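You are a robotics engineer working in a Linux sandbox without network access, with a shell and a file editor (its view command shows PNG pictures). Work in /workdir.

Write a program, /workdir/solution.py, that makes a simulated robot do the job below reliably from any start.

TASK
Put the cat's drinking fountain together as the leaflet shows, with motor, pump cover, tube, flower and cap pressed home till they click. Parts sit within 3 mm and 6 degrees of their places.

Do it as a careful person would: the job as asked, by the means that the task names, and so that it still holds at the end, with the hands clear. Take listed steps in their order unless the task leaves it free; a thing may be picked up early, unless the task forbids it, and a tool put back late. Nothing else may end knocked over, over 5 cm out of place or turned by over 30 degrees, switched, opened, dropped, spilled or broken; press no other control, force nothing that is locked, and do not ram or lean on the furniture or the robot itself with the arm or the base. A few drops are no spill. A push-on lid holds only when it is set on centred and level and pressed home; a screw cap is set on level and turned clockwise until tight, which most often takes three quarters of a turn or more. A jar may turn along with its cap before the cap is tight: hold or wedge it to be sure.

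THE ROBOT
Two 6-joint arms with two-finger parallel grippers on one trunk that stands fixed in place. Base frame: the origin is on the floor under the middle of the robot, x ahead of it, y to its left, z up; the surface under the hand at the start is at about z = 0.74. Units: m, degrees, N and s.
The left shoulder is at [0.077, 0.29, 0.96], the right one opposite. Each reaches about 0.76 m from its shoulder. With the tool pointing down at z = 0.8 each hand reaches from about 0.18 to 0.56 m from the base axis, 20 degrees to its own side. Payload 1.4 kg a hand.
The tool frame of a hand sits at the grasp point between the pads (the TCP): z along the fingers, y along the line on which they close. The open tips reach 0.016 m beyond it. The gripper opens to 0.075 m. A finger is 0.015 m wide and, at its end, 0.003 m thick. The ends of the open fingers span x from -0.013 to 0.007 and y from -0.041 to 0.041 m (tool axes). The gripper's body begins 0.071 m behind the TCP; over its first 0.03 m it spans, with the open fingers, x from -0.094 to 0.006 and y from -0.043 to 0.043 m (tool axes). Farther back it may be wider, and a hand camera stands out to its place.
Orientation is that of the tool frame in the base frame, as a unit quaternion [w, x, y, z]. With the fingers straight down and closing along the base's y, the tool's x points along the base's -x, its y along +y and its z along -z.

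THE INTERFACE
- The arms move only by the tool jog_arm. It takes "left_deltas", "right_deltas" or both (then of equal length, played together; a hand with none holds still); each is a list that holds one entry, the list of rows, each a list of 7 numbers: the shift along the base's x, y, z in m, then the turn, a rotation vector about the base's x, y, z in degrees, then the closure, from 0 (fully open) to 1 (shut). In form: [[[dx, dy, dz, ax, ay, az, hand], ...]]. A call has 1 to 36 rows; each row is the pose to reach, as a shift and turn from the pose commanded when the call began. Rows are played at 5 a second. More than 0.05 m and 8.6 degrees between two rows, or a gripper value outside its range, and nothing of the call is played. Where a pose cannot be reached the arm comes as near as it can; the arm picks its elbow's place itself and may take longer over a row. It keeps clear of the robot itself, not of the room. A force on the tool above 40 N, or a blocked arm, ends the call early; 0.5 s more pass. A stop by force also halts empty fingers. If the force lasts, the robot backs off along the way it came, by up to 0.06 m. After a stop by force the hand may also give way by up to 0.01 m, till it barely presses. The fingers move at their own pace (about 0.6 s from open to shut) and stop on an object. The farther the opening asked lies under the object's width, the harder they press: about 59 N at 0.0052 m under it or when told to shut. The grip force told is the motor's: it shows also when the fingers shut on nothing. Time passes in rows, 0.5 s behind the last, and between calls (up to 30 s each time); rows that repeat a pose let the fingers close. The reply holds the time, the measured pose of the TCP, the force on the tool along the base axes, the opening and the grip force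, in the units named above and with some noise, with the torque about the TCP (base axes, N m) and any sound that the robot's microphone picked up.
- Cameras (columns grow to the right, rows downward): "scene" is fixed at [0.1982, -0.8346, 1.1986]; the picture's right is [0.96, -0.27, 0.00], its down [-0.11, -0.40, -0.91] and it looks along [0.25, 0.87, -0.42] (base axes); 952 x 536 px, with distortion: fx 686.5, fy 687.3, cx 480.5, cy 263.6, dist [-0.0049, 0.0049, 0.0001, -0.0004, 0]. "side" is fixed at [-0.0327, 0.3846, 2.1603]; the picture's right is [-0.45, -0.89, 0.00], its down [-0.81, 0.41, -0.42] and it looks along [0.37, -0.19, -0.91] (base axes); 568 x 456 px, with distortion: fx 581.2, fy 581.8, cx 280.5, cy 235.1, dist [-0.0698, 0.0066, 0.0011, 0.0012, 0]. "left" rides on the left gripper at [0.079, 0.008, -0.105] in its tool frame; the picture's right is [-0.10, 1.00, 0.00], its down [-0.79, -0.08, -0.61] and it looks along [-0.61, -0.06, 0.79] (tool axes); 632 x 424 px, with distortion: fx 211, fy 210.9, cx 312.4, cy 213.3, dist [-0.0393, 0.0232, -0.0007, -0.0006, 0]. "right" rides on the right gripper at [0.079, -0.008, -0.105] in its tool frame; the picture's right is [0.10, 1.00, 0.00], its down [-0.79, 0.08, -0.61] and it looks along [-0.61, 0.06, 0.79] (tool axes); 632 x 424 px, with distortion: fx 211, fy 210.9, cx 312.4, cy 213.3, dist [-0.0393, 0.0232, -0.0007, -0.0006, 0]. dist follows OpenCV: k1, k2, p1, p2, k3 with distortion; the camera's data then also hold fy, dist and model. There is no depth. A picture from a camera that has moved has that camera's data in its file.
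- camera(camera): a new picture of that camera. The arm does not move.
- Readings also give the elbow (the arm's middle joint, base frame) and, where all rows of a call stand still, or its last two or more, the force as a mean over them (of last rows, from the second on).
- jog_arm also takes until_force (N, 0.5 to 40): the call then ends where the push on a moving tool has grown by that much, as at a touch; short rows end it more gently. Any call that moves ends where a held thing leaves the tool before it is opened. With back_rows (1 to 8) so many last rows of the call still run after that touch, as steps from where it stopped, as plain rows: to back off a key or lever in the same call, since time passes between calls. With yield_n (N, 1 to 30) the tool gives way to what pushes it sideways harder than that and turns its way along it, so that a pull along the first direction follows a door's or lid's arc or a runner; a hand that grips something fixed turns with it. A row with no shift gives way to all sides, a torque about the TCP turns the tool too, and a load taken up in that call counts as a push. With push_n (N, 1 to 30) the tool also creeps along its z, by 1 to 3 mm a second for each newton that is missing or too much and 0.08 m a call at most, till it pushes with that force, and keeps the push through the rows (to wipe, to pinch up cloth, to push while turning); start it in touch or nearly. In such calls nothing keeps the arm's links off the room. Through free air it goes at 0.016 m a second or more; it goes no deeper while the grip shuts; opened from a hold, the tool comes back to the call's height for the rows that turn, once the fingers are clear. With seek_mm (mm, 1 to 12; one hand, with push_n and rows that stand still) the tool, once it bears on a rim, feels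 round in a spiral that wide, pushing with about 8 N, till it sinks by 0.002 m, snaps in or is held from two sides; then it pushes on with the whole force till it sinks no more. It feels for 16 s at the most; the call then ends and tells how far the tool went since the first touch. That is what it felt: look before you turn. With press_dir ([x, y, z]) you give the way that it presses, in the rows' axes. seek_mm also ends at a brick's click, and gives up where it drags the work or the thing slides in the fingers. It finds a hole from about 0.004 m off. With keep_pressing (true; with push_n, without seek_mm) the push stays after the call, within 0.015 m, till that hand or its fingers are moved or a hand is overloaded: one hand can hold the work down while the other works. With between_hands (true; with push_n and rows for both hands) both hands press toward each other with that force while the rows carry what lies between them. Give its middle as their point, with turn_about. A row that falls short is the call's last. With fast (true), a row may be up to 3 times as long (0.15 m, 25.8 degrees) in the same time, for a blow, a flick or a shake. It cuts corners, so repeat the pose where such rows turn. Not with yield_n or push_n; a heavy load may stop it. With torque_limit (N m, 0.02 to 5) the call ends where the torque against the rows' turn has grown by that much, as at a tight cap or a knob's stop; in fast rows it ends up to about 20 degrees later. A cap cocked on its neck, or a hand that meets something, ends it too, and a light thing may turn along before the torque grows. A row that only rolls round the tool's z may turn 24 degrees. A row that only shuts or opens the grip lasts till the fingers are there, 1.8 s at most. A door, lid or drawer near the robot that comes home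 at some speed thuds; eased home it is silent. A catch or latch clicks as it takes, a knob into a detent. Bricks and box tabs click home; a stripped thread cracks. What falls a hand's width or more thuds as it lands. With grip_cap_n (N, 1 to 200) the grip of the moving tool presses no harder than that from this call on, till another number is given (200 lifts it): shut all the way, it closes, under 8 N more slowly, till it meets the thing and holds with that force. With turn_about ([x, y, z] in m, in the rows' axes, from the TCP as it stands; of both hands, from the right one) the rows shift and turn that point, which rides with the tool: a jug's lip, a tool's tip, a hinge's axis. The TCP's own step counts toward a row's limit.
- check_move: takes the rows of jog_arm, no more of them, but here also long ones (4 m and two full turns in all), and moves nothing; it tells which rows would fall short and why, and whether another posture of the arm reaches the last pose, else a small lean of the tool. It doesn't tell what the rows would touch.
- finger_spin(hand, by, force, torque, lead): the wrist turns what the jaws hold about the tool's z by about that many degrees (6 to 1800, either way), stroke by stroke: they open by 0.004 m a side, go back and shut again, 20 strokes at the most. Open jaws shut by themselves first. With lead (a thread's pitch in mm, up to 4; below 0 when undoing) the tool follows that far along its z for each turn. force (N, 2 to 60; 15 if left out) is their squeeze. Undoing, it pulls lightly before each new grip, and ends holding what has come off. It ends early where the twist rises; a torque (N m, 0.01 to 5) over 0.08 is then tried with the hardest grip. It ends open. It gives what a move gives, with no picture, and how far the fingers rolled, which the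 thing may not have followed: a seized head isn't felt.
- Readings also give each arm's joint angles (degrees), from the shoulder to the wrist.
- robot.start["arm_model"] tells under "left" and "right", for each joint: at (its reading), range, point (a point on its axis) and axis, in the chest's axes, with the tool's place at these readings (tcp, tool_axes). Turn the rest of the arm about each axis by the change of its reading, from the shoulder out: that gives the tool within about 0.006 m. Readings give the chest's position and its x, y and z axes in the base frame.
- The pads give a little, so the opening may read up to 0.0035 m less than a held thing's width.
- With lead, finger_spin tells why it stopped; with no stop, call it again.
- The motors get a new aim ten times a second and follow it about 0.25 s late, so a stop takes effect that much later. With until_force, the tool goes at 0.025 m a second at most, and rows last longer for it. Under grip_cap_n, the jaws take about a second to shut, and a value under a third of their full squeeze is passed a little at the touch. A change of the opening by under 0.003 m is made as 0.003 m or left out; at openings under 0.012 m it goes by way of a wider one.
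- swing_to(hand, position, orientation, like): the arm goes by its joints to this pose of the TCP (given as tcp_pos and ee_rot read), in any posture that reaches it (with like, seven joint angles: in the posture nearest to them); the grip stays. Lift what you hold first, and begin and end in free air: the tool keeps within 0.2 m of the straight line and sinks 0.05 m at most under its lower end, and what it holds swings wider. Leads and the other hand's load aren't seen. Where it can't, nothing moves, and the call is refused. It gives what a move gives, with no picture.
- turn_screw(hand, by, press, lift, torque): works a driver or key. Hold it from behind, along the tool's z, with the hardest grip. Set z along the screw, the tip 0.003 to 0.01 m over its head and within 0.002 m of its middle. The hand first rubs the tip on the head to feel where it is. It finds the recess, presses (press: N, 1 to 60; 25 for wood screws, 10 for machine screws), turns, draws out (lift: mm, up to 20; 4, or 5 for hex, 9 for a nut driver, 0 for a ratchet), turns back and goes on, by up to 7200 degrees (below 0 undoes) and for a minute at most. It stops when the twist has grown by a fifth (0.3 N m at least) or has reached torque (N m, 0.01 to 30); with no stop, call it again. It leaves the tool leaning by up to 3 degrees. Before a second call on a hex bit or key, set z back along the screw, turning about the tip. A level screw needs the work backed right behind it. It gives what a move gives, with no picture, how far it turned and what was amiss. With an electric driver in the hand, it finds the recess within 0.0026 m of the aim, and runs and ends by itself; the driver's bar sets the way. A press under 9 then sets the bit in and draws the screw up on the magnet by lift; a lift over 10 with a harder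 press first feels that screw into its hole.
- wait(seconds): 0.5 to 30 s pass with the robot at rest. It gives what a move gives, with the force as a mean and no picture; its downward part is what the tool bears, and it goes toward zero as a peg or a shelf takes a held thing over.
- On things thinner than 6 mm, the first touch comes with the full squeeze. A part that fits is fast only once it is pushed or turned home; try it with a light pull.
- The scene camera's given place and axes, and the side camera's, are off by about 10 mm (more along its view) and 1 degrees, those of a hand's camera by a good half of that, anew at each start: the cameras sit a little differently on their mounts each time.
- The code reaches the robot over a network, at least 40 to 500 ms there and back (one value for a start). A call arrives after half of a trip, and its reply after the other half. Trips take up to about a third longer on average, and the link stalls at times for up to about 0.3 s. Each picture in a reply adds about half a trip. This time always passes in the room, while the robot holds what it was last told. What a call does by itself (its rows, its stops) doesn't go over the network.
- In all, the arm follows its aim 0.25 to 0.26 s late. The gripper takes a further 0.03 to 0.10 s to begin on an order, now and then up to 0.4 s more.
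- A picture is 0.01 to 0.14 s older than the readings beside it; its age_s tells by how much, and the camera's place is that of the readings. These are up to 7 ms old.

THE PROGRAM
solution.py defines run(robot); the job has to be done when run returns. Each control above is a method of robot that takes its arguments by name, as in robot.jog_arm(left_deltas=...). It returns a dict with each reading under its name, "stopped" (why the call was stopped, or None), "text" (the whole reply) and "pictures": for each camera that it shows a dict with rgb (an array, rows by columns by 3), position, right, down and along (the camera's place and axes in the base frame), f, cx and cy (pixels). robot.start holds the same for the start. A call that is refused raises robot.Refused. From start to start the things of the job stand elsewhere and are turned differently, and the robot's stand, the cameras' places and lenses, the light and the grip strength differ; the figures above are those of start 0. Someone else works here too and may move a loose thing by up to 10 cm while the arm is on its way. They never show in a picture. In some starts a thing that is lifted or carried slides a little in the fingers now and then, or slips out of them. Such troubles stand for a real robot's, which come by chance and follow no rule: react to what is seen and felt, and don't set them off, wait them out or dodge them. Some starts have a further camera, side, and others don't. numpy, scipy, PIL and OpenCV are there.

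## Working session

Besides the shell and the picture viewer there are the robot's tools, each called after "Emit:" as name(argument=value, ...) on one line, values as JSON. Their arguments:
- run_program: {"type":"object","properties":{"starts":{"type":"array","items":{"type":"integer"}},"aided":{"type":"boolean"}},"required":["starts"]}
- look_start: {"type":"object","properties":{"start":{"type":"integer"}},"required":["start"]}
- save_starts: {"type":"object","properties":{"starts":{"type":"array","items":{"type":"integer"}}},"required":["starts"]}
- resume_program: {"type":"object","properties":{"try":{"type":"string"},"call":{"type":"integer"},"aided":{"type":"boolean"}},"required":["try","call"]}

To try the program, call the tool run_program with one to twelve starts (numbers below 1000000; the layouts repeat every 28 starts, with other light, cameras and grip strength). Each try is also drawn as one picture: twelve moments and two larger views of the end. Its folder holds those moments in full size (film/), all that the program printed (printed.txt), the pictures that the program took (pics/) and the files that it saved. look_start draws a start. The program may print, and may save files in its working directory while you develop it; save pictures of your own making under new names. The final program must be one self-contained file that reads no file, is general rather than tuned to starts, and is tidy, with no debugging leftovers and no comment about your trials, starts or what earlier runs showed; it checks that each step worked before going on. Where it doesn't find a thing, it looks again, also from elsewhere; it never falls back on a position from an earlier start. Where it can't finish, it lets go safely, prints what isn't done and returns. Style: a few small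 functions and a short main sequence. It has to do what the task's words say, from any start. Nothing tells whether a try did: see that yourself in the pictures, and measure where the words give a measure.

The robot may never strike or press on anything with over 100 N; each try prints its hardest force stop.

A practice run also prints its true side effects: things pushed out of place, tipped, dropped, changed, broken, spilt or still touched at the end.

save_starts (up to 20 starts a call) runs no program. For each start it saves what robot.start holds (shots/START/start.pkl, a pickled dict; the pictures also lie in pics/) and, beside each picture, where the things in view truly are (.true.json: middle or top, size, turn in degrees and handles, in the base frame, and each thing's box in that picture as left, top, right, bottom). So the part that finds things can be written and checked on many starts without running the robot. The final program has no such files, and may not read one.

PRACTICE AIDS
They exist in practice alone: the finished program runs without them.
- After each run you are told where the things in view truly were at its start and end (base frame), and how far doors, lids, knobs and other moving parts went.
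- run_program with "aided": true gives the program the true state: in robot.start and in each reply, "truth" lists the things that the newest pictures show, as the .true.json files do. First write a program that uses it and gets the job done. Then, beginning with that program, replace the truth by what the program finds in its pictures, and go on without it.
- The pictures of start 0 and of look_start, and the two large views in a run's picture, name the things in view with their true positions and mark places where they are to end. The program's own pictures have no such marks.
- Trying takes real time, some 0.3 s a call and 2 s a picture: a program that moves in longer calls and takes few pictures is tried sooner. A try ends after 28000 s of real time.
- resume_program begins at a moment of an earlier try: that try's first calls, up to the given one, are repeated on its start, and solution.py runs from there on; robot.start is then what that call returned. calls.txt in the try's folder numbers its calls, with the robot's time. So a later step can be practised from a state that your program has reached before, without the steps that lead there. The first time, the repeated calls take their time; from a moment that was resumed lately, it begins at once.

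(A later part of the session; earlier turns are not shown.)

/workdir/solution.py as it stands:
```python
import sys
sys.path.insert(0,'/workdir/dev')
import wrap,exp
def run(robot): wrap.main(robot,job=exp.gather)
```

```bash
cd /workdir/dev; cat t12.py; echo ------; cat exp.py; echo ------; cat wrap.py; echo -----; cat stub.py; echo ----; cat ed.py lab.py; echo ----; cat mkds.py; echo; echo ---; cat cr3.py
```

```text
# planner dry run for fallen parts
from t11 import world
from lab import *
import time
from multiprocessing import Pool
def job(i):
    out=[]
    for k in (MOTOR,ROTOR,COVER,SLEEVE,CARTRIDGE,FLOAT,FILTER,FLOWER,CAP):
        for tilt in k.tilts[1:]:
            w=world(i);w.basin.pose=shifted(w.basin.pose,basin_shift(w)) if 0 else w.basin.pose
            b=w.basin.middle;w.basin.pose=shifted(w.basin.pose,[min(0,480-b[0]),0,0])
            for s in STEPS[:STEPS.index(k)]:
                t=next(t for t in w.loose if t.kind is s);w.loose.remove(t);t.pose=w.basin.pose@free_seats(w,s)[0];w.fountain.append(t)
            t=next(t for t in w.loose if t.kind is k)
            w.loose=[u for u in w.loose if u is t or norm(u.middle-w.basin.middle)>135]
            if norm(t.middle-w.basin.middle)<135:t.pose=free_places(w,t,w.ground(t),[0])[0]
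            t.pose=shift(*t.middle[:2])@turn('z',np.random.default_rng(i).uniform(0,360))@resting(k,tilt);o='';t0=time.time()
            for _ in range(6):
                m=next_move(w,t)
                if m is None:o+='FAIL';break
                T=t.pose@m.grasp;o+='%s%.0f'%(m.arm.hand[0],angle_of(-T[2,0],-T[2,2]))
                if m.is_seat:o+='S';break
                t.pose=m.place;o+='>%.0f '%np.degrees(np.arccos(np.clip(m.place[2,2],-1,1)));t.pose=at_rest(t,t.middle[:2])
            out.append('%s%d: %s (%.0fs)'%(k.name[-5:],tilt,o,time.time()-t0))
    return i,out
if __name__=='__main__':
    for i,o in Pool(2).imap(job,list(map(int,sys.argv[1:]))):print(i,' | '.join(o))
------
# practice only: turns parts over after the survey, to see and to try how the program rights them
import numpy as np
def tip(F,work,thing,tilt):
    kind,ground=thing.kind,work.ground(thing)
    if tilt>120: grasps=np.array([F.shift(z=kind.height)@F.turn('x',180)@F.grasp_at(kind.under,l) for l in range(-100,101,5)])
    else: grasps=np.array([F.grasp_at(kind.grip,l) for l in range(-60,61,5)])
    places=F.free_places(work,thing,ground,[tilt]);best=(np.inf,)
    for arm in work.arms:
        here=F.strain_at(arm,kind,thing.pose[None],grasps,ground)[0];there=F.strain_at(arm,kind,places,grasps,ground).min(-1)
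        tot=here+there.min(0)[:,None];g,s=np.unravel_index(tot.argmin(),tot.shape)
        if tot[g,s]<best[0]:best=(tot[g,s],arm,F.spins_for(kind)[s]@grasps[g],places[there[:,g].argmin()])
    if np.isinf(best[0]):raise F.Trouble('no way to tip')
    F.pick(work,best[1],thing,best[2]);of=F.opening_for
    if kind in(F.FLOWER,F.COVER):F.opening_for=lambda *a:75
    try:F.put_down(work,best[1],best[3][None])
    finally:F.opening_for=of
def upset(F,P,work,plan):
    for kind,tilts in plan:
        thing=min((t for t in work.loose if t.kind is kind),key=lambda t:work.nearest(t.middle).distance(t.middle))
        try:
            for tilt in tilts:tip(F,work,thing,tilt)
        except F.Trouble as e:
            print('upset',kind.name,e);F.free_hands(work)
        else:
            if tilts[-1]==110:thing.pose=F.shift(*thing.middle[:2])@F.turn('z',F.angle_of(thing.pose[1,2],thing.pose[0,2]))@F.resting(kind,kind.tilts[2])
        yield thing
def photos(F,P,work,thing):
    arm=work.nearest(thing.middle)
    for lean,gap in((5,90),(10,30),(35,30)):
        try:
            F.go(work,arm,goal:=F.shift(*thing.middle[:2],F.TABLE+thing.kind.height+gap)@F.pointing(arm.heading(thing.middle),lean));arm.set_fingers(thing.kind.radius*2+16)
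            arm.steer(arm.within_reach(goal),3);work.look(arm)
        except F.Trouble as e:print('photo',e)
def gather(F,P):
    work=F.Workplace(P);F.survey(work);F.search(work)
    plan=[(F.CAP,(90,180)),(F.FLOWER,(110,)),(F.CARTRIDGE,(90,180)),(F.FILTER,(90,180)),(F.MOTOR,(90,180)),(F.COVER,(110,)),(F.ROTOR,(72,180))]
    for thing in upset(F,P,work,plan):photos(F,P,work,thing)
    for v in F.tour(work,F.product(work.arms,F.SECOND_TOUR+F.FIRST_TOUR)):pass
------
# development wrapper: logs every call for offline replay, and prints errors against the truth
import os,sys,pickle,time,zlib,traceback,functools
os.environ.setdefault('OMP_NUM_THREADS','1');os.environ.setdefault('OPENBLAS_NUM_THREADS','1')
import numpy as np,cv2
cv2.setNumThreads(1)
np.set_printoptions(precision=1,suppress=True,linewidth=200)
NAMES={'fountain basin':'basin','pump motor':'motor','pump rotor':'rotor','pump cover':'pump cover','pump sleeve':'sleeve','riser tube':'tube','mineral cartridge':'cartridge','level float':'float','filter holder':'filter holder','carbon filter':'filter','drinking dish':'dish','flower spout':'flower','bubbler cap':'cap'}
class End(BaseException): pass
def read(path):
    with open(path,'rb') as f:
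        while True:
            try: yield pickle.load(f)
            except EOFError: return
class Proxy:
    def __init__(s,robot,replay=None,upto=None,out='log.pkl'):
        s.r=robot;s.n=0;s.upto=upto;s.old=read(replay) if replay else None
        s.f=open(out,'wb') if out else None;s.truth=[];s.Refused=robot.Refused if robot else RuntimeError
        s.start=next(s.old)[2] if replay else robot.start;s.rec('start',{},s.start)
    def rec(s,name,kw,o):
        if s.f: pickle.dump((name,kw,o),s.f);s.f.flush()
        s.o=o
        if o.get('truth'): s.truth=o['truth']
    def __getattr__(s,name):
        def call(**kw):
            s.n+=1
            if s.old and (s.upto is None or s.n<=s.upto):
                e=next(s.old,None)
                if e is None or e[0]!=name: raise End('replay ends at %d: %s'%(s.n,e and e[0]))
                o=e[2]
            elif s.r is None: raise End('upto')
            else: o=getattr(s.r,name)(**kw)
            s.rec(name,kw,o);return o
        return call
def instrument(F,P,out):
    def say(*a): print('#%d'%P.n,*a,file=out,flush=True)
    def true(t):
        c=[u for u in P.truth if NAMES.get(u['name'])==t.kind.name]
        return min(c,key=lambda u:np.linalg.norm(1000*np.array(u['centre'])-t.middle)) if c else None
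    def terr(t):
        u=true(t);return 1000*np.array(u['centre'])-t.middle if u else np.full(3,np.nan)
    S={}
    def heldinfo(arm):
        w=S.get('w');t=arm.held
        if not(t and w and w.fountain):return ''
        u,b=true(t),true(w.basin)
        if not(u and b):return ''
        est=F.Thing(t.kind,arm.tool@arm.grip)
        d=(1000*(np.array(u['centre'])-b['centre'])-(est.middle-w.basin.middle))
        return 'relerr %s foot %.1f/%.0f tilt %.1f/%d'%(d,est.pose[2,3]-740,1000*u['foot_top_z'][0]-740,np.degrees(np.arccos(min(1,est.pose[2,2]))),u['tilt'])
    mv=F.Arm.move
    def move(arm,*a,**k):
        try: return mv(arm,*a,**k)
        finally:
            ex=[l[:150] for l in arm.reply['text'].split('\n') if not l.startswith(('left_','right_','chest','time_s','stops so','left joints','right joints'))]
            say('   jog',arm.hand[0],sys._getframe(2 if sys._getframe(1).f_code.co_name in('nudge','rise','bear') else 1).f_code.co_name,arm.tool[:3,3],'lag',arm.lag,'F %.1f w %.1f'%(arm.push,arm.width),heldinfo(arm),*ex)
    F.Arm.move=move
    ft=F.fit;fits=[]
    def fit(view,bodies,*a,**k):
        before=[b.things[0].pose for b in bodies];r=ft(view,bodies,*a,**k)
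        who=sys._getframe(1).f_code.co_name
        if who=='match':S['shares']={b.things[0]:F.overall({t:r[t] for t in b.things}) for b in bodies}
        if who=='fitted' and sys._getframe(1).f_locals['swivel']==0 and sys._getframe(1).f_locals['doubt'][1]<2:view.arm.held_share=r[bodies[0].things[0]].share
        if who=='check_seat':
            t=bodies[0].things[0];S['check']=(t,r[t],F.norm(np.cross(t.middle-F.Thing(t.kind,before[0]).middle,F.unit(t.middle-view.eye))),F.step_between(before[0],t.pose))
        return r
    F.fit=fit
    mt=F.Workplace.match
    def match(w,view):
        S['w']=w;S['view']=view;t0=view.tool;mt(w,view);a=view.arm
        say('  look',a.hand[0],'corr',F.step_between(t0,view.tool),'held %.2f'%getattr(a,'held_share',0) if a.held else '',heldinfo(a),' '.join('%s %d/%.0f'%(t.kind.name[-6:][:4],c,100*s) for t,(c,s) in S.get('shares',{}).items() if c>0 and (s<.7 or t.kind is F.BASIN)))
    F.Workplace.match=match
    wa=F.Workplace.watch
    def watch(w,arm,own):
        v=wa(w,arm,own);say('  watch',heldinfo(arm));return v
    F.Workplace.watch=watch
    lo=F.Workplace.lose
    def lose(w,t):
        say('LOSE',t.kind.name,t.middle,'true off',terr(t));lo(w,t)
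    F.Workplace.lose=lose
    fo=F.Workplace.follow
    def follow(w,view,group,*a):
        p=group[0].middle;r=fo(w,view,group,*a);say('  follow',group[0].kind.name,p,'->',group[0].middle,r,'true off',terr(group[0]));return r
    F.Workplace.follow=follow
    def traced(name,after=None):
        fn=getattr(F,name,None)
        if fn is None:return
        def short(a):
            if isinstance(a,F.Thing):return '%s%s'%(a.kind.name,a.middle)
            if isinstance(a,F.Kind):return a.name
            if isinstance(a,F.Arm):return a.hand
            if isinstance(a,np.ndarray):return str(a) if a.size<7 else str(a.reshape(-1,4,4)[0,:3,3]) if a.shape[-2:]==(4,4) else ''
            return '' if hasattr(a,'fountain') else str(a)[:60]
        def g(*a,**k):
            say(name.upper(),*map(short,a))
            try:r=fn(*a,**k)
            except F.Trouble as e:
                if not hasattr(e,'said'):e.said=1;say('TROUBLE',type(e).__name__,e)
                raise
            if after:after(r,*a)
            return r
        setattr(F,name,g)
    def aft_survey(r,w,*a):say(' map',len(w.things),[k.name for k in w.missing()],' '.join('%s%s'%(t.kind.name[-6:],terr(t)[:2].round()) for t in w.things),[a.error for a in w.arms])
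    def aft_move(m,w,t,*a):
        if m:
            T=t.pose@m.grasp;say(' plan',m.arm.hand,'lean %.0f r %.0f'%(F.angle_of(-m.grasp[2,0],-m.grasp[2,2]),np.linalg.norm((T[:3,3]-m.arm.base)[:2])),'joints',m.arm.joints_for(T).round(),'to',m.place[:3,3],m.is_seat)
        else: say(' no plan')
    def aft_insert(r,w,*a):
        t,*c=S['check'];u=true(t);say(' seated' if t in w.fountain else ' ASTRAY',t.kind.name,'off',terr(t)-terr(w.basin),u and (u['foot_top_z'],u['tilt'],u['yaw']),true(w.basin) and true(w.basin)['yaw'],'check %d/%.2f %.1f'%(*c[0],c[1]),c[2],'due',w.clicks_due)
    traced('survey',aft_survey);traced('next_move',aft_move);traced('insert');traced('check_seat',aft_insert)
    for n in('pick','put_down','slide_basin','enter','sink','press','come_to_watch','release','let_go','drag','press_on','rescue','check_seated','fetch','clear'):traced(n)
    return S
def main(robot,replay=None,upto=None,job=None):
    import fountain as F
    __import__('shutil').copy('/workdir/dev/fountain.py','used.txt');P=Proxy(robot,replay,upto);out=open('trace.txt','w');instrument(F,P,out);t=time.time()
    try: job(F,P) if job else F.run(P)
    except Exception: traceback.print_exc(file=out);print(traceback.format_exc().split('\n')[-2])
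    out.flush();print('calls',P.n,'real %.0f cpu %.0f'%(time.time()-t,time.process_time()))
-----
import sys
sys.path.insert(0,'/workdir/dev')
import wrap
def run(robot): wrap.main(robot)
----
def sub(f,a,b,all=False):
    f='/workdir/src/'+[n for n in __import__('os').listdir('/workdir/src') if n.startswith(f+'_')][0]
    s=open(f).read();assert a in s,(f,a);assert all or s.count(a)==1,(f,a,s.count(a));open(f,'w').write(s.replace(a,b))
def put(f,start,end,new):
    """replaces from the line starting with start up to (not including) end"""
    f='/workdir/src/'+[n for n in __import__('os').listdir('/workdir/src') if n.startswith(f+'_')][0]
    s=open(f).read();i=s.index(start);j=s.index(end,i+1) if end else len(s);open(f,'w').write(s[:i]+new+s[j:])
# offline helpers
import sys,glob,pickle,types,os
os.environ.setdefault('OMP_NUM_THREADS','1');os.environ.setdefault('OPENBLAS_NUM_THREADS','1')
import numpy as np,cv2
np.set_printoptions(precision=1,suppress=True,linewidth=200)
def build():
    src=''.join(open(f).read() for f in sorted(glob.glob('/workdir/src/[a-z]_*.py')))
    open('/workdir/dev/fountain.py','w').write(src);return src
build()
import fountain as F
from fountain import *
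from sheet import sheet
NAMES={'fountain basin':BASIN,'pump motor':MOTOR,'pump rotor':ROTOR,'pump cover':COVER,'pump sleeve':SLEEVE,'riser tube':TUBE,'mineral cartridge':CARTRIDGE,'level float':FLOAT,'filter holder':HOLDER,'carbon filter':FILTER,'drinking dish':DISH,'flower spout':FLOWER,'bubbler cap':CAP}
def reading(o,h):
    q=o[h+'_ee_rot'];T=shift(*1000*np.array(o[h+'_tcp_pos']));T[:3,:3]=Rotation.from_quat(q,scalar_first=True).as_matrix();return T
def true_things(truth):
    out=[]
    for t in truth:
        k=NAMES.get(t['name'])
        if k is None: continue
        c=1000*np.array(t['centre'])
        if t['tilt']>45: P=shift(*c)@turn('z',t['yaw'])@turn('y',t['tilt'])@shift(0,0,-k.height/2)
        else: P=shift(c[0],c[1],1000*t['foot_top_z'][0])@turn('z',t['yaw'])
        out.append(Thing(k,P))
    return out
def shots(name):
    """(hand, picture, reading, opening, truth, tag, reply)"""
    L=pickle.load(open('/workdir/dev/'+name+'.pkl','rb'));out=[]
    for e in L:
        o=e['o']
        if 'left_tcp_pos' in o:last=o
        for c,d in o['pictures'].items():
            if c in('left','right'): out.append(types.SimpleNamespace(hand=c,pic=d,tool=reading(last,c),w=1000*last[c+'_width'],truth=o.get('truth'),tag=e['tag'],o=last,call=e['name']))
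    return out
def err(A,B):
    D=inv(A)@B;return np.r_[D[:3,3],Rotation.from_matrix(D[:3,:3]).as_rotvec(degrees=True)]
def draw(view,things,box=None,sc=1.0,gain=1.3,scene=None,text=None):
    x0,y0,x1,y1=box or (0,0,view.rgb.shape[1],view.rgb.shape[0])
    im=cv2.warpAffine(view.rgb[...,::-1].astype(np.uint8),np.array([[sc,0,-sc*x0],[0,sc,-sc*y0]],float),(int((x1-x0)*sc),int((y1-y0)*sc)),flags=cv2.INTER_CUBIC)
    im=(255*(im/255.)**(1/gain)).astype(np.uint8)
    for t in things:
        e=visible_edges(view,t,things if scene is None else scene)
        if len(e.side)==0: continue
        uv=view.project(apply(t.pose,e.points));off,sure=view.find_edges(uv,e.normals,e.side,1.5)
        for u,g in zip(uv,(sure>.5)&(abs(off)<.8)): cv2.circle(im,tuple(np.round((u-[x0,y0])*sc*16).astype(int)),12 if sc<2 else 18,(0,255,0) if g else (0,0,255),-1,cv2.LINE_AA,4)
    if text: cv2.putText(im,text,(4,16),0,.5,(0,255,255),1,cv2.LINE_AA)
    return im
_View=F.View
def View(pic,tool,mount,width=None):
    v=_View(pic,tool,mount)
    if width is not None:v.blank_out(tool,width)
    return v
----
# replays runs with the code they ran with and stores each look with the state before and after it
import sys,os,types,pickle
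os.environ.setdefault('OMP_NUM_THREADS','1');os.environ.setdefault('OPENBLAS_NUM_THREADS','1')
import numpy as np,wrap
from multiprocessing import Pool
def state(w): return dict(f=[(t.kind.name,t.pose.copy()) for t in w.fountain],l=[(t.kind.name,t.pose.copy()) for t in w.loose])
def job(run):
    F=types.ModuleType('used');sys.modules['used']=F;exec(open('/workdir/runs/%s/used.txt'%run).read(),F.__dict__)
    P=wrap.Proxy(None,'/workdir/runs/%s/log.pkl'%run,None,None);out=open('ds/%s.pkl'%run,'wb');_look=F.Workplace.look;_view=F.Arm.view;V={};F.print=lambda *a:0
    def view(a):
        t,d=a.tool,a.doubt(a.reading);v=_view(a);pic=dict(P.o['pictures'][a.hand]);pic['rgb']=np.asarray(pic['rgb'],np.uint8)
        V[a.hand]=dict(hand=a.hand,pic=pic,mount=a.mount,width=a.width,reading=a.reading,tool=t,doubt=d,view=v);return v
    F.Arm.view=view
    def look(w,arm,**kw):
        V.clear();pre=state(w);pre.update(tool=arm.tool,grip=None if arm.held is None else arm.grip.copy(),doubt=arm.doubt(arm.reading));held=w.loose.index(arm.held) if arm.held else None;h=arm.held
        v=_look(w,arm,**kw);post=state(w);post.update(tool=arm.tool,grip=None if arm.held is None else arm.grip.copy())
        if h is not None and (h not in w.loose or w.loose.index(h)!=held):return v
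        fr=sys._getframe(1);names=[]
        while fr and len(names)<4:names.append(fr.f_code.co_name);fr=fr.f_back
        for x in V.values():x['post']=x.pop('view').tool
        own=V.pop(arm.hand)
        pickle.dump(dict(run=run,n=P.n,hand=arm.hand,pic=own['pic'],mount=arm.mount,width=arm.width,reading=arm.reading,pre=pre,post=post,held=held,truth=P.truth,where=names,other=next(iter(V.values()),None)),out)
        return v
    F.Workplace.look=look
    try:F.run(P)
    except BaseException as e:print(run,P.n,repr(e)[:80])
if __name__=='__main__':Pool(2,maxtasksperchild=1).map(job,sys.argv[1:],1)

---
# close views of turned parts
import sys,numpy as np,cv2,cr,wrap
rows=[]
for arg in sys.argv[1:]:
    run,name,lo=arg.split(':');out=[]
    for n,(call,kw,o) in enumerate(wrap.read('/workdir/runs/%s/log.pkl'%run)):
        if call!='camera':continue
        p=o['pictures'][kw['camera']];R=np.array([p['right'],p['down'],p['along']])
        for u in o.get('truth') or []:
            if name in u['name'] and u['tilt']>=int(lo):
                c=R@(np.array(u['centre'])-p['position'])
                if c[2]<.05:continue
                x,y=c[0]/c[2]*p['f']+p['cx'],c[1]/c[2]*p['f']+p['cy'];d=np.linalg.norm(c)
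                if 150<x<480 and 60<y<300 and d<.3:
                    s=int(.036/d*p['f'])+8
                    im=cv2.getRectSubPix(np.asarray(p['rgb'],np.uint8)[...,::-1].copy(),(2*s,2*s),(float(x),float(y)))
                    im=cv2.resize(im,(250,250),interpolation=cv2.INTER_CUBIC);cv2.putText(im,'%d t%d d%d'%(n,u['tilt'],d*1000),(3,14),0,.5,(255,255,255));out.append(im)
    ims=[out[int(i)] for i in np.linspace(0,len(out)-1,min(6,len(out)))];ims+=[np.zeros((250,250,3),np.uint8)]*(6-len(ims));rows.append(np.hstack(ims))
cv2.imwrite('../v/a.png',np.vstack(rows))
```

```bash
cd /workdir; diff -r src_bak4 src | head -300; ls runs | tail -30; df -h . | tail -1
```

```text
diff -r src_bak4/b_parts.py src/b_parts.py
24a25,26
>     tilts: tuple = (0,)     # how it rests on the table: as it is laid out, then as it may after a fall
>     under: float = 0        # how far over the table the fingertips stay when it is upside down
56c58
<     width=40, grip=12, mouth=14.5, home=8, faces=((29.5, 20),))
---
>     width=40, grip=12, mouth=14.5, home=8, faces=((29.5, 20),), tilts=(0, 90, 180), under=12)
60c62
<     width=23, grip=20, mouth=38, home=20.5, turns=(0, 15, 30))
---
>     width=23, grip=20, mouth=38, home=20.5, turns=(0, 15, 30), tilts=(0, 74, 180), under=4)
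64c66
<     width=40, grip=8, mouth=49.5, home=32, faces=((22, 22),))
---
>     width=40, grip=8, mouth=49.5, home=32, faces=((22, 22),), tilts=(0, 90, 139), under=18)
68c70
<     width=56, grip=17, mouth=54, home=14.8)
---
>     width=56, grip=17, mouth=54, home=14.8, tilts=(0, 90))
72c74
<     width=18, grip=50, mouth=66, home=54, faces=((3, 22.5), (76, 10)))
---
>     width=18, grip=50, mouth=66, home=54, faces=((3, 22.5), (76, 10)), tilts=(94, 0))
76c78
<     width=28, grip=32, mouth=16.3, home=8, proud=5.5, seats=((50, 0),))
---
>     width=28, grip=32, mouth=16.3, home=8, proud=5.5, seats=((50, 0),), tilts=(0, 90, 180), under=15)
80c82
<     width=26, grip=8, mouth=48, home=8, drop=25, seats=((-50, 0),))
---
>     width=26, grip=8, mouth=48, home=8, drop=25, seats=((-50, 0),), tilts=(0, 90))
92c94
<     'filter', [Solid('white', 0, 17.8, 0, 16.7), Solid('green', 17.8, 20.6, 0, 16.6)],
---
>     'filter', [Solid('white', 0, 17.8, 0, 16.7), Solid('green', 0, 20.6, 0, 16.6)],
94c96
<     width=42, grip=7, mouth=66.5, home=62, seats=CORNERS)
---
>     width=42, grip=7, mouth=66.5, home=62, seats=CORNERS, tilts=(0, 90, 180), under=4)
105c107,108
<     width=11, grip=20, mouth=130, home=117.6, proud=6.3, faces=((18.6, 17),), turns=(0, 15, 30))
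---
>     width=11, grip=20, mouth=130, home=117.6, proud=6.3, faces=((18.6, 17),), turns=(0, 15, 30),
>     tilts=(0, 47, 180), under=13)
109c112
<     width=22, grip=4.5, mouth=144, home=136, faces=((15.5, 4),))
---
>     width=22, grip=4.5, mouth=144, home=136, faces=((15.5, 4),), tilts=(0, 90, 180), under=4)
117a121
>     fallen: bool = False    # whether it was lost and found again, and so may lie any way up
124a129,132
>     def tilt(self):
>         return min(self.kind.tilts, key=lambda tilt: abs(np.cos(np.radians(tilt)) - self.pose[2, 2]))
> 
>     @property
126c134,138
<         return abs(self.pose[2, 2]) < .6
---
>         return 0 < self.tilt < 180
> 
>     @property
>     def upturned(self):
>         return self.tilt > 120
130c142
<         pieces = ([rim_points(rim, eye) for rim in self.kind.rims]
---
>         pieces = ([rim_points(rim, eye) for rim in self.kind.rims if rim.shape != 'blades' or not self.tilt]
148c160
< def resting(kind, lying=False):
---
> def resting(kind, tilt=0):
150,156c162,164
<     if not lying:
<         return shift(z=TABLE)
<     corners = np.array([(side * solid.outer, 0, z - kind.height / 2) for solid in kind.solids
<                         for z in (solid.low, solid.high) for side in (-1, 1)])
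<     tips = turn('y', np.arange(65, 116))
<     depths = apply(tips, corners)[..., 2].min(1)
<     return shift(z=TABLE - depths.max()) @ tips[depths.argmax()] @ shift(z=-kind.height / 2)
---
>     pose = turn('y', tilt) @ shift(z=-kind.height / 2)
>     corners = np.array([(solid.outer, 0, z) for solid in kind.solids for z in (solid.low, solid.high)])
>     return raised(pose, TABLE - apply(pose, corners)[:, 2].min())
196c204
<     turns = turn('z', np.arange(sides) * 360 / sides)
---
>     turns = turn('z', (np.arange(sides) + (rim.shape == 'petals') / 2) * 360 / sides)
diff -r src_bak4/d_find.py src/d_find.py
60c60
<     hole = (spread(face, points) < face.inner) & (pose[2, 2] > .6) & (not face.square)
---
>     hole = (spread(face, points) < face.inner) & (abs(pose[2, 2]) > .9) & (not face.square)
64c64
< def candidates(view, image, wood, kind, lying):
---
> def candidates(view, image, wood, kind, tilt):
66,67c66,68
<     face, rest = kind.solids[0], resting(kind, lying)
<     level = Thing(kind, rest).middle[2] if lying else TABLE + face.high - (6 if kind is ROTOR else 1.5)
---
>     face, rest, lying = kind.solids[0], resting(kind, tilt), 0 < tilt < 180
>     ends = apply(rest, lattice([0], [0], [face.low, face.high]))[:, 2]
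>     level = ends.mean() if lying else ends.max() - (6 if kind is ROTOR else 1.5)
94c95
<     """All places where the picture may show the sought parts (kind, lying), each fitted and rated."""
---
>     """All places where the picture may show the sought parts (kind, tilt), each fitted and rated."""
97,99c98,100
<     for kind, lying in sought:
<         for pose, score in candidates(view, image, wood, kind, lying):
<             middle = Thing(kind, pose).middle
---
>     for kind, tilt in sought:
>         for pose, score in candidates(view, image, wood, kind, tilt):
>             middle, lying = Thing(kind, pose).middle, Thing(kind, pose).lying
diff -r src_bak4/f_survey.py src/f_survey.py
9c9
<     height = Thing(thing.kind, resting(thing.kind, thing.lying)).middle[2]
---
>     height = Thing(thing.kind, resting(thing.kind, thing.tilt)).middle[2]
16c16
<     return one.kind is other.kind and one.lying == other.lying and turned_alike and norm(one.middle - other.middle) < within
---
>     return one.kind is other.kind and one.tilt == other.tilt and turned_alike and norm(one.middle - other.middle) < within
39c39
<     found = [sighting for view in views for sighting in sightings(view, [(kind, False) for kind in marks])]
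---
>     found = [sighting for view in views for sighting in sightings(view, [(kind, 0) for kind in marks])]
53,55c53,54
< def settled(sighting):
<     """The pose of a sighted thing, put exactly to rest on the table."""
<     thing = sighting.thing
---
> def at_rest(thing, spot):
>     """The pose in which a thing comes to rest on the table at this spot."""
57,58c56,60
<     spot = spot_of(sighting, sighting.view.arm.error)
<     return shift(*spot) @ turn('z', angle_of(axis[1], axis[0])) @ resting(thing.kind, thing.lying)
---
>     return shift(*spot) @ turn('z', angle_of(axis[1], axis[0])) @ resting(thing.kind, thing.tilt)
> 
> 
> def settled(sighting):
>     return at_rest(sighting.thing, spot_of(sighting, sighting.view.arm.error))
diff -r src_bak4/g_clear.py src/g_clear.py
98a99,102
>     def closeness(self, points):
>         """A cost for each set of points that comes within a finger's width of something."""
>         return 7 * np.sqrt((self.grown(16)[cells_of(points)] + TABLE > points[..., 2]).sum(-1))
> 
diff -r src_bak4/h_world.py src/h_world.py
132c132
<         found = [sighting for sighting in sightings(view, [(thing.kind, thing.lying)])
---
>         found = [sighting for sighting in sightings(view, [(thing.kind, thing.tilt)])
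diff -r src_bak4/i_plan.py src/i_plan.py
15a16
>     """The tool's poses in a part's frame from which it can be taken. One that is upside down is taken from its foot."""
17a19,20
>     if thing.upturned:
>         return np.array([shift(z=kind.height) @ turn('x', 180) @ grasp_at(kind.under, lean) for lean in leans])
21a25,29
> def opening_for(kind, grasp):
>     """How wide the fingers open round a part on the table. From its foot's side they pass its widest place."""
>     return TAKE + (2 * kind.radius if grasp[2, 2] > .5 else kind.width)
> 
> 
32c40
<     tools = tools[fine]
---
>     tools, hand = tools[fine], np.float32(hand_points(min(opening, WIDEST)))
34c42,43
<     cost[fine] = (ground.crowding(apply(np.float32(tools), np.float32(hand_points(min(opening, WIDEST)))))
---
>     points, steep = apply(np.float32(tools), hand), (abs(lean - 10) > 32) & (not seat)
>     cost[fine] = (ground.crowding(points) + steep * ground.closeness(points[:, hand[:, 2] < -45])
53,54c62,63
< def free_places(work, thing, ground, barred=False):
<     """Poses in which a part can rest on the table, clear of its edge and of all else."""
---
> def free_places(work, thing, ground, tilts, barred=False):
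>     """Poses in which a part can rest on the table with one of these tilts, clear of the edge and of all else."""
59,61d67
<     rests = list(turn('z', np.arange(0, 90 if kind.square else 1, 15)) @ resting(kind))
<     if thing.lying:
<         rests += list(turn('z', np.arange(0, 360, 30)) @ resting(kind, True))
63,67c69,75
<     for rest in rests:
<         places = shifted(np.tile(rest, (len(spots), 1, 1)), spots)
<         places = places[free[cells_of(apply(places, skin))].all(-1)]
<         places = places[np.argsort(norm(places[:, :3, 3] - (work.basin.middle + thing.middle) / 2, axis=1))]
<         found.append(places[:100 if kind.square else 200] if rest[2, 2] > .6 else places[:120:4])
---
>     for tilt in sorted(tilts):
>         lying = 0 < tilt < 180
>         for heading in range(0, 360, 30) if lying else range(0, 90 if kind.square else 1, 15):
>             places = shifted(np.tile(turn('z', heading) @ resting(kind, tilt), (len(spots), 1, 1)), spots)
>             places = places[free[cells_of(apply(places, skin))].all(-1)]
>             places = places[np.argsort(norm(places[:, :3, 3] - (work.basin.middle + thing.middle) / 2, axis=1))]
>             found.append(places[:120:4] if lying else places[:100 if kind.square else 200])
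84a93,94
>     A part that is upside down is first laid on its side. As a hand low over the table can turn
>     by a right angle at most, a squat part may be let go a little askew, to settle by itself.
86a97
>     tilts, to_seat = {thing.tilt, 0, 12 * (thing.lying and kind not in (TUBE, ROTOR))}, barred is None and not thing.upturned
94c105
<     if barred is None:
---
>     if to_seat:
98c109,110
<         goals = free_places(work, thing, ground, barred)
---
>         sideways = (75, 82) if kind is FLOWER else (90, 102)
>         goals = free_places(work, thing, ground, sideways) if barred is None else free_places(work, thing, ground, tilts, barred)
103c115
<         stops = free_places(work, thing, ground)
---
>         stops = free_places(work, thing, ground, {thing.tilt} if thing.upturned else tilts)
114c126
<     return Move(work.arms[hand], spins_for(kind)[spin] @ grasps[grasp], place, arrives and barred is None)
---
>     return Move(work.arms[hand], spins_for(kind)[spin] @ grasps[grasp], place, arrives and to_seat)
diff -r src_bak4/j_act.py src/j_act.py
88,89c88
<     kinds = dict.fromkeys(work.missing())
<     return [(kind, lying) for kind in kinds for lying in (False, True) if lying == (kind is TUBE) or anyhow and not kind.square]
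---
>     return [(kind, tilt) for kind in dict.fromkeys(work.missing()) for tilt in (kind.tilts if anyhow else kind.tilts[:1])]
161,162c160,161
<     kind = thing.kind
<     close_in(work, arm, thing, grasp, kind.width + TAKE)
---
>     kind, opening = thing.kind, opening_for(thing.kind, grasp)
>     close_in(work, arm, thing, grasp, opening)
165,166c164,165
<     if abs(arm.width - kind.width + 1.5) > 4:
<         arm.set_fingers(kind.width + TAKE)
---
>     if not kind.width - 5.5 < arm.width < opening - TAKE + 2.5:
>         arm.set_fingers(opening)
226c225,226
<     thing.pose = shifted(place, ((arm.tool @ arm.grip)[:3, 3] - place[:3, 3]) * [1, 1, 0])
---
>     thing.pose = shifted(place, (arm.tool @ arm.grip - place)[:3, 3])
>     thing.pose = at_rest(thing, thing.middle[:2])
228c228
<     release(work, arm, thing.kind.width + TAKE)
---
>     release(work, arm, opening_for(thing.kind, arm.grip))
241c241
<         thing.pose = spun_to_suit(work, arm, free_places(work, thing, work.ground(thing)))
---
>         thing.pose = spun_to_suit(work, arm, free_places(work, thing, work.ground(thing), [0]))
026_start27
026_start29
026_start37
026_start42
026_start44
026_start55
027_start21
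027_start44
027_start49
027_start55
028_start56
028_start58
028_start62
028_start63
028_start67
028_start69
028_start71
028_start73
029_start74
029_start75
029_start76
029_start78
029_start79
029_start80
029_start81
029_start82
030_start63
030_start74
030_start75
030_start81
/dev/vda        252G   26G   56G  32% /
```

```bash
cd /workdir/dev; cat mock.py | head -80; cat t11.py | head -40; python -c "import lab"; timeout 500 python mock.py 0 3 | tail -5
```

```text
# logic-only dry run: ideal arm, no pictures
from t11 import *
import wrap,io,random
class R:
    Refused=RuntimeError
    def __init__(s,st):s.start=st;s.o={k:v for k,v in st.items() if k!='pictures'};s.o['text']='';s.w=None;s.depth=0
    def camera(s,camera):return dict(s.o,text='')
    def jog_arm(s,**kw):
        h='left' if 'left_deltas' in kw else 'right';rows=np.array(kw[h+'_deltas'][0]);a=s.w.arms[h=='right'];assert len(rows)<=36
        d=np.diff(np.r_[np.zeros((1,7)),rows],axis=0);assert norm(d[:,:3],axis=1).max()<.05
        T=stepped(reading(s.o,h),rows[-1,:6]*[1000,1000,1000,1,1,1]);o=s.o=dict(s.o,text='',stopped=None)
        o[h+'_tcp_pos']=T[:3,3]/1000;o[h+'_ee_rot']=Rotation.from_matrix(T[:3,:3]).as_quat(scalar_first=True)
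        tip=apply(T,np.array([0,0,PAD]));near=[t for t in s.w.things if norm(apply(t.pose,np.array([0,0,t.kind.grip+7]))-tip)<12]
        o[h+'_width']=max(75*(1-rows[-1,6]),a.held.kind.width-1.5 if a.held else near[0].kind.width-1.5 if near else 0)/1000
        st=__import__('inspect').stack(0)
        if any(f.function=='press' for f in st) and not any(f.function=='press_on' and f.frame.f_locals['thing'].kind is F.CARTRIDGE for f in st):o['text']='heard: snap'
        return o
def look(w,arm,pushed=False):
    w.seen=list(w.things);arm.held_share=1
    if arm.held:arm.held.pose=arm.tool@arm.grip
    return types.SimpleNamespace(eye=arm.tool[:3,3]+100)
for i in map(int,sys.argv[1:]):
    w=world(i);r=R(w.arms[0].robot.start);r.w=w;P=wrap.Proxy(r,out=None)
    if i==int(sys.argv[1]):
        F.Workplace.look=look;F.fit=lambda v,b,*a,**k:{t:Match(50,1) for x in b for t in x.things};F.survey=lambda w:None;F.search=lambda w:None;W=F.Workplace
        wrap.instrument(F,P,open('mock.txt','w'))
    for a in w.arms:a.robot=P
    F.Workplace=lambda robot:w
    for k in w.missing():w.loose.append(Thing(k,free_places(w,Thing(k,w.basin.pose),w.ground(),[0])[0]))
    t0=time.time();F.run(P);print(i,P.n,'calls %.0fs'%(time.time()-t0))
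    F.Workplace=W
from lab import *
import time
L=pickle.load(open('../layouts.pkl','rb')) if 0 else None
def world(i):
    import json
    st=pickle.load(open(f'../shots/{i}/start.pkl','rb'));w=Workplace(types.SimpleNamespace(start=st));seen={}
    for f in glob.glob(f'../shots/{i}/pics/*.true.json'):
        for t in json.load(open(f))['things']: seen[t['name'],tuple(t.get('centre',()))]=t
    T=true_things(list(seen.values()));w.fountain=[t for t in T if t.kind is BASIN];w.loose=[t for t in T if t.kind is not BASIN]
    b=w.basin.middle;X,Y=np.meshgrid(np.arange(405*2//2*1+1)*2+119,np.arange(780)*2-781,indexing='ij');X=X[:len(w.table)];Y=Y[:len(w.table)]
    front=min(45*np.floor((b[0]-190-5)/45)+5,min(t.middle[0]-t.kind.radius for t in T)-8)
    w.table=((X>front)&(X<front+520)&(Y<b[1]+680)&~((abs(Y-b[1])<210)&(X>front+335)))|(cv2.dilate(height_map(w.things),disc(14))>0);w.room=room_map(w.table)
    return w
def do(w,t,barred=None):
    o=''
    for _ in range(4):
        m=next_move(w,t,barred)
        if m is None:
            if barred is not None:return o+'FAIL'
            a=w.nearest(t.middle);way=unit((a.base-t.middle)*[1,1,0]);by=(110 if t.kind.square else 230)*way;mg=max(14,60-t.kind.radius)
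            for u in in_the_way(w,swept(t,by,mg)):
                if u is not t:o+='[%s %s]'%(u.kind.name[-4:],do(w,u,swept(t,by,mg+14)))
            if next_move(w,t) is None:
                try:T=t.pose@dragging_grasp(w,a,t)
                except Trouble:w.loose.append(t);return o+'FAIL'
                o+='DRAG%.0f'%np.degrees(np.arccos(-T[2,2]));t.pose=shifted(t.pose,100*way)
            continue
        o+='%s%.0f'%(m.arm.hand[0],angle_of(-m.grasp[2,0],-m.grasp[2,2]))
        if m.is_seat: t.pose=w.basin.pose@m.place;w.loose.remove(t);w.fountain.append(t);return o
        t.pose=m.place
        if barred is not None and t not in in_the_way(w,barred): return o
    return o+'LOOP'
if __name__=='__main__':
  for i in map(int,sys.argv[1:]):
    w=world(i);t0=time.time();by=basin_shift(w);o=[]
    if by.any():
        area=swept(w.basin,by,14)
        for t in in_the_way(w,area): o.append('(%s %s)'%(t.kind.name[-4:],do(w,t,cv2.dilate(np.uint8(area),disc(14))>0)))
        try: a,g=wall_grasp(w,by)
        except Trouble: o.append('NOSLIDE')
The fountain is put together.
0 430 calls 25s
The fountain is put together.
3 473 calls 37s
```

```bash
cd /workdir/dev; python -c "import lab"; cp fountain.py ../solution.py; cp -r ../src ../src_bak5; wc -l ../solution.py
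```

```text
1875 ../solution.py
```

Emit:
run_program(starts=[100,101,102,103], aided=false)

```text
start 100: the program ran to its end; ended at 2559 s after 1322 calls; force stops 0; side effects: none; picture: runs/031_start100/film.png
truly, at the start (base frame, m): fountain basin middle [0.59, 0.026, 0.775], turned -125.0 degrees; pump rotor middle [0.486, 0.529, 0.754], turned 142.0 degrees; pump sleeve middle [0.456, 0.285, 0.756], turned 170.0 degrees; level float middle [0.645, 0.2, 0.749], turned -141.0 degrees; mineral cartridge middle [0.475, -0.174, 0.761], turned 175.0 degrees; filter holder middle [0.606, 0.383, 0.753], turned 96.0 degrees; carbon filter middle [0.436, -0.088, 0.748], turned -175.0 degrees; carbon filter middle [0.542, -0.202, 0.748], turned 99.0 degrees; carbon filter middle [0.628, -0.149, 0.748], turned -35.0 degrees; carbon filter middle [0.573, 0.247, 0.748], turned 85.0 degrees; drinking dish middle [0.717, -0.303, 0.757], turned 64.0 degrees; pump motor middle [0.455, 0.392, 0.755], turned -28.0 degrees; pump cover middle [0.434, 0.009, 0.757], turned -126.0 degrees; riser tube middle [0.41, 0.123, 0.752], turned -107.0 degrees; flower spout middle [0.485, 0.201, 0.753], turned 162.0 degrees; bubbler cap middle [0.464, -0.263, 0.748], turned 48.0 degrees
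truly, at the end (base frame, m): fountain basin middle [0.496, 0.046, 0.775], turned -125.0 degrees; pump rotor middle [0.496, 0.045, 0.775], turned 85.0 degrees; pump sleeve middle [0.496, 0.046, 0.771], turned 105.0 degrees; level float middle [0.524, 0.087, 0.757], turned -65.0 degrees; mineral cartridge middle [0.468, 0.006, 0.769], turned -146.0 degrees; filter holder middle [0.497, 0.046, 0.813], turned 55.0 degrees; carbon filter middle [0.445, 0.037, 0.811], turned 149.0 degrees; carbon filter middle [0.506, -0.007, 0.811], turned 168.0 degrees; carbon filter middle [0.55, 0.056, 0.811], turned -27.0 degrees; carbon filter middle [0.488, 0.098, 0.811], turned 4.0 degrees; drinking dish middle [0.496, 0.045, 0.83], turned 55.0 degrees; pump motor middle [0.496, 0.046, 0.763], turned -109.0 degrees; pump cover middle [0.496, 0.046, 0.789], turned 153.0 degrees; riser tube middle [0.496, 0.046, 0.832], turned -28.0 degrees; flower spout middle [0.496, 0.046, 0.871], turned 136.0 degrees; bubbler cap middle [0.496, 0.046, 0.884], turned 89.0 degrees
Trying again: something has been moved
Trying again: the float is not where it was
Trying again: the filter does not go into its seat
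The fountain is put together.

start 101: the program ran to its end; ended at 1444 s after 882 calls; force stops 0; side effects: none; picture: runs/031_start101/film.png
truly, at the start (base frame, m): fountain basin middle [0.485, -0.021, 0.775], turned -103.0 degrees; pump rotor middle [0.335, 0.355, 0.754], turned 19.0 degrees; pump sleeve middle [0.368, 0.445, 0.756], turned 7.0 degrees; level float middle [0.38, -0.238, 0.749], turned -53.0 degrees; mineral cartridge middle [0.327, -0.184, 0.761], turned -19.0 degrees; filter holder middle [0.582, 0.345, 0.753], turned -68.0 degrees; carbon filter middle [0.322, -0.055, 0.748], turned -71.0 degrees; carbon filter middle [0.49, -0.193, 0.748], turned -172.0 degrees; carbon filter middle [0.552, -0.238, 0.748], turned 171.0 degrees; carbon filter middle [0.433, 0.192, 0.748], turned -155.0 degrees; drinking dish middle [0.567, -0.362, 0.757], turned -4.0 degrees; pump motor middle [0.347, 0.051, 0.755], turned -104.0 degrees; pump cover middle [0.338, 0.238, 0.757], turned 46.0 degrees; riser tube middle [0.337, 0.138, 0.752], turned 107.0 degrees; flower spout middle [0.365, -0.346, 0.753], turned 123.0 degrees; bubbler cap middle [0.344, -0.129, 0.748], turned -147.0 degrees
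truly, at the end (base frame, m): fountain basin middle [0.458, 0.038, 0.775], turned -97.0 degrees; pump rotor middle [0.458, 0.039, 0.775], turned -38.0 degrees; pump sleeve middle [0.457, 0.039, 0.771], turned -76.0 degrees; level float middle [0.464, 0.087, 0.757], turned -91.0 degrees; mineral cartridge middle [0.452, -0.01, 0.769], turned 47.0 degrees; filter holder middle [0.459, 0.038, 0.813], turned -98.0 degrees; carbon filter middle [0.426, 0.08, 0.811], turned -79.0 degrees; carbon filter middle [0.503, 0.071, 0.811], turned 119.0 degrees; carbon filter middle [0.493, -0.004, 0.811], turned 149.0 degrees; carbon filter middle [0.416, 0.006, 0.811], turned -103.0 degrees; drinking dish middle [0.459, 0.039, 0.83], turned -8.0 degrees; pump motor middle [0.458, 0.038, 0.763], turned -127.0 degrees; pump cover middle [0.458, 0.038, 0.789], turned 8.0 degrees; riser tube middle [0.458, 0.038, 0.832], turned -115.0 degrees; flower spout middle [0.458, 0.038, 0.871], turned 164.0 degrees; bubbler cap middle [0.458, 0.038, 0.884], turned -139.0 degrees
Trying again: the basin is not where it was
The fountain is put together.

start 102: the program ran to its end; ended at 1324 s after 787 calls; force stops 0; side effects: none; picture: runs/031_start102/film.png
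truly, at the start (base frame, m): fountain basin middle [0.527, -0.088, 0.775], turned -91.0 degrees; pump rotor middle [0.376, 0.074, 0.754], turned 111.0 degrees; pump sleeve middle [0.446, 0.054, 0.756], turned -117.0 degrees; level float middle [0.395, -0.239, 0.749], turned 9.0 degrees; mineral cartridge middle [0.452, -0.255, 0.761], turned -177.0 degrees; filter holder middle [0.547, 0.258, 0.753], turned -81.0 degrees; carbon filter middle [0.438, -0.546, 0.748], turned 163.0 degrees; carbon filter middle [0.385, -0.041, 0.748], turned 100.0 degrees; carbon filter middle [0.56, -0.303, 0.748], turned -74.0 degrees; carbon filter middle [0.573, -0.23, 0.748], turned -156.0 degrees; drinking dish middle [0.635, -0.455, 0.757], turned -158.0 degrees; pump motor middle [0.371, -0.147, 0.755], turned -35.0 degrees; pump cover middle [0.4, 0.333, 0.757], turned -148.0 degrees; riser tube middle [0.365, 0.178, 0.752], turned 99.0 degrees; flower spout middle [0.373, -0.367, 0.753], turned 82.0 degrees; bubbler cap middle [0.408, -0.445, 0.748], turned 143.0 degrees
truly, at the end (base frame, m): fountain basin middle [0.419, -0.071, 0.775], turned -94.0 degrees; pump rotor middle [0.419, -0.071, 0.775], turned 101.0 degrees; pump sleeve middle [0.419, -0.07, 0.771], turned -105.0 degrees; level float middle [0.423, -0.021, 0.757], turned 4.0 degrees; mineral cartridge middle [0.416, -0.121, 0.769], turned -91.0 degrees; filter holder middle [0.42, -0.071, 0.813], turned -94.0 degrees; carbon filter middle [0.455, -0.113, 0.811], turned -36.0 degrees; carbon filter middle [0.461, -0.037, 0.811], turned 127.0 degrees; carbon filter middle [0.385, -0.031, 0.811], turned -63.0 degrees; carbon filter middle [0.38, -0.106, 0.811], turned -129.0 degrees; drinking dish middle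 [0.419, -0.072, 0.83], turned -94.0 degrees; pump motor middle [0.419, -0.071, 0.763], turned -10.0 degrees; pump cover middle [0.419, -0.071, 0.789], turned 163.0 degrees; riser tube middle [0.419, -0.071, 0.832], turned 43.0 degrees; flower spout middle [0.419, -0.071, 0.871], turned 139.0 degrees; bubbler cap middle [0.419, -0.071, 0.884], turned -163.0 degrees
The fountain is put together.

start 103: the program ran to its end; ended at 1361 s after 810 calls; force stops 0; side effects: none; picture: runs/031_start103/film.png
truly, at the start (base frame, m): fountain basin middle [0.445, 0.089, 0.775], turned -4.0 degrees; pump rotor middle [0.371, 0.234, 0.754], turned -170.0 degrees; pump sleeve middle [0.438, 0.402, 0.756], turned -19.0 degrees; level float middle [0.424, -0.116, 0.749], turned 100.0 degrees; mineral cartridge middle [0.414, -0.032, 0.761], turned -8.0 degrees; filter holder middle [0.582, 0.445, 0.753], turned -80.0 degrees; carbon filter middle [0.287, 0.078, 0.748], turned 94.0 degrees; carbon filter middle [0.554, -0.127, 0.748], turned -6.0 degrees; carbon filter middle [0.534, -0.041, 0.748], turned 85.0 degrees; carbon filter middle [0.31, -0.049, 0.748], turned 37.0 degrees; drinking dish middle [0.618, -0.317, 0.757], turned 148.0 degrees; pump motor middle [0.434, 0.244, 0.755], turned -6.0 degrees; pump cover middle [0.529, 0.218, 0.757], turned 18.0 degrees; riser tube middle [0.382, 0.503, 0.752], turned -115.0 degrees; flower spout middle [0.417, -0.323, 0.753], turned 77.0 degrees; bubbler cap middle [0.361, -0.201, 0.748], turned 173.0 degrees
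truly, at the end (base frame, m): fountain basin middle [0.446, 0.089, 0.775], turned -4.0 degrees; pump rotor middle [0.446, 0.089, 0.775], turned 161.0 degrees; pump sleeve middle [0.445, 0.089, 0.771], turned -100.0 degrees; level float middle [0.396, 0.092, 0.757], turned 171.0 degrees; mineral cartridge middle [0.496, 0.085, 0.769], turned 46.0 degrees; filter holder middle [0.446, 0.088, 0.813], turned -94.0 degrees; carbon filter middle [0.487, 0.123, 0.811], turned -162.0 degrees; carbon filter middle [0.406, 0.052, 0.811], turned 50.0 degrees; carbon filter middle [0.481, 0.048, 0.811], turned 95.0 degrees; carbon filter middle [0.412, 0.128, 0.811], turned 45.0 degrees; drinking dish middle [0.447, 0.089, 0.83], turned 176.0 degrees; pump motor middle [0.446, 0.089, 0.763], turned -25.0 degrees; pump cover middle [0.446, 0.089, 0.789], turned -1.0 degrees; riser tube middle [0.446, 0.089, 0.832], turned 41.0 degrees; flower spout middle [0.446, 0.089, 0.871], turned 123.0 degrees; bubbler cap middle [0.446, 0.089, 0.884], turned -162.0 degrees
Trying again: something has been moved
The fountain is put together.
```

```bash
cd /workdir/dev; cat lf.py; python lf.py 031
```

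```text
# first and last film frames with their difference
import sys,glob,cv2,numpy as np
rows=[]
for d in sorted(sum((glob.glob('../runs/%s*'%a) for a in sys.argv[1:]),[])):
    fs=sorted(glob.glob(d+'/film/*'));a,b=cv2.imread(fs[0]),cv2.imread(fs[-1])
    g=lambda x:cv2.GaussianBlur(np.float32(x),(0,0),1)
    diff=np.uint8(np.clip(3*abs(g(a)-g(b)*a.mean()/b.mean()).max(2),0,255))
    im=b.copy();im[...,2]=np.maximum(im[...,2]//2,diff);im[...,:2]//=2;im=np.uint8(np.clip(im*1.3,0,255))
    im=cv2.resize(im[20:380],(426,240),interpolation=cv2.INTER_AREA);cv2.putText(im,d[8:],(4,14),0,.5,(255,255,255));rows.append(im)
rows+=[rows[0]*0]*(-len(rows)%3)
cv2.imwrite('../v/a.png',np.vstack([np.hstack(rows[i:i+3]) for i in range(0,len(rows),3)]))
```

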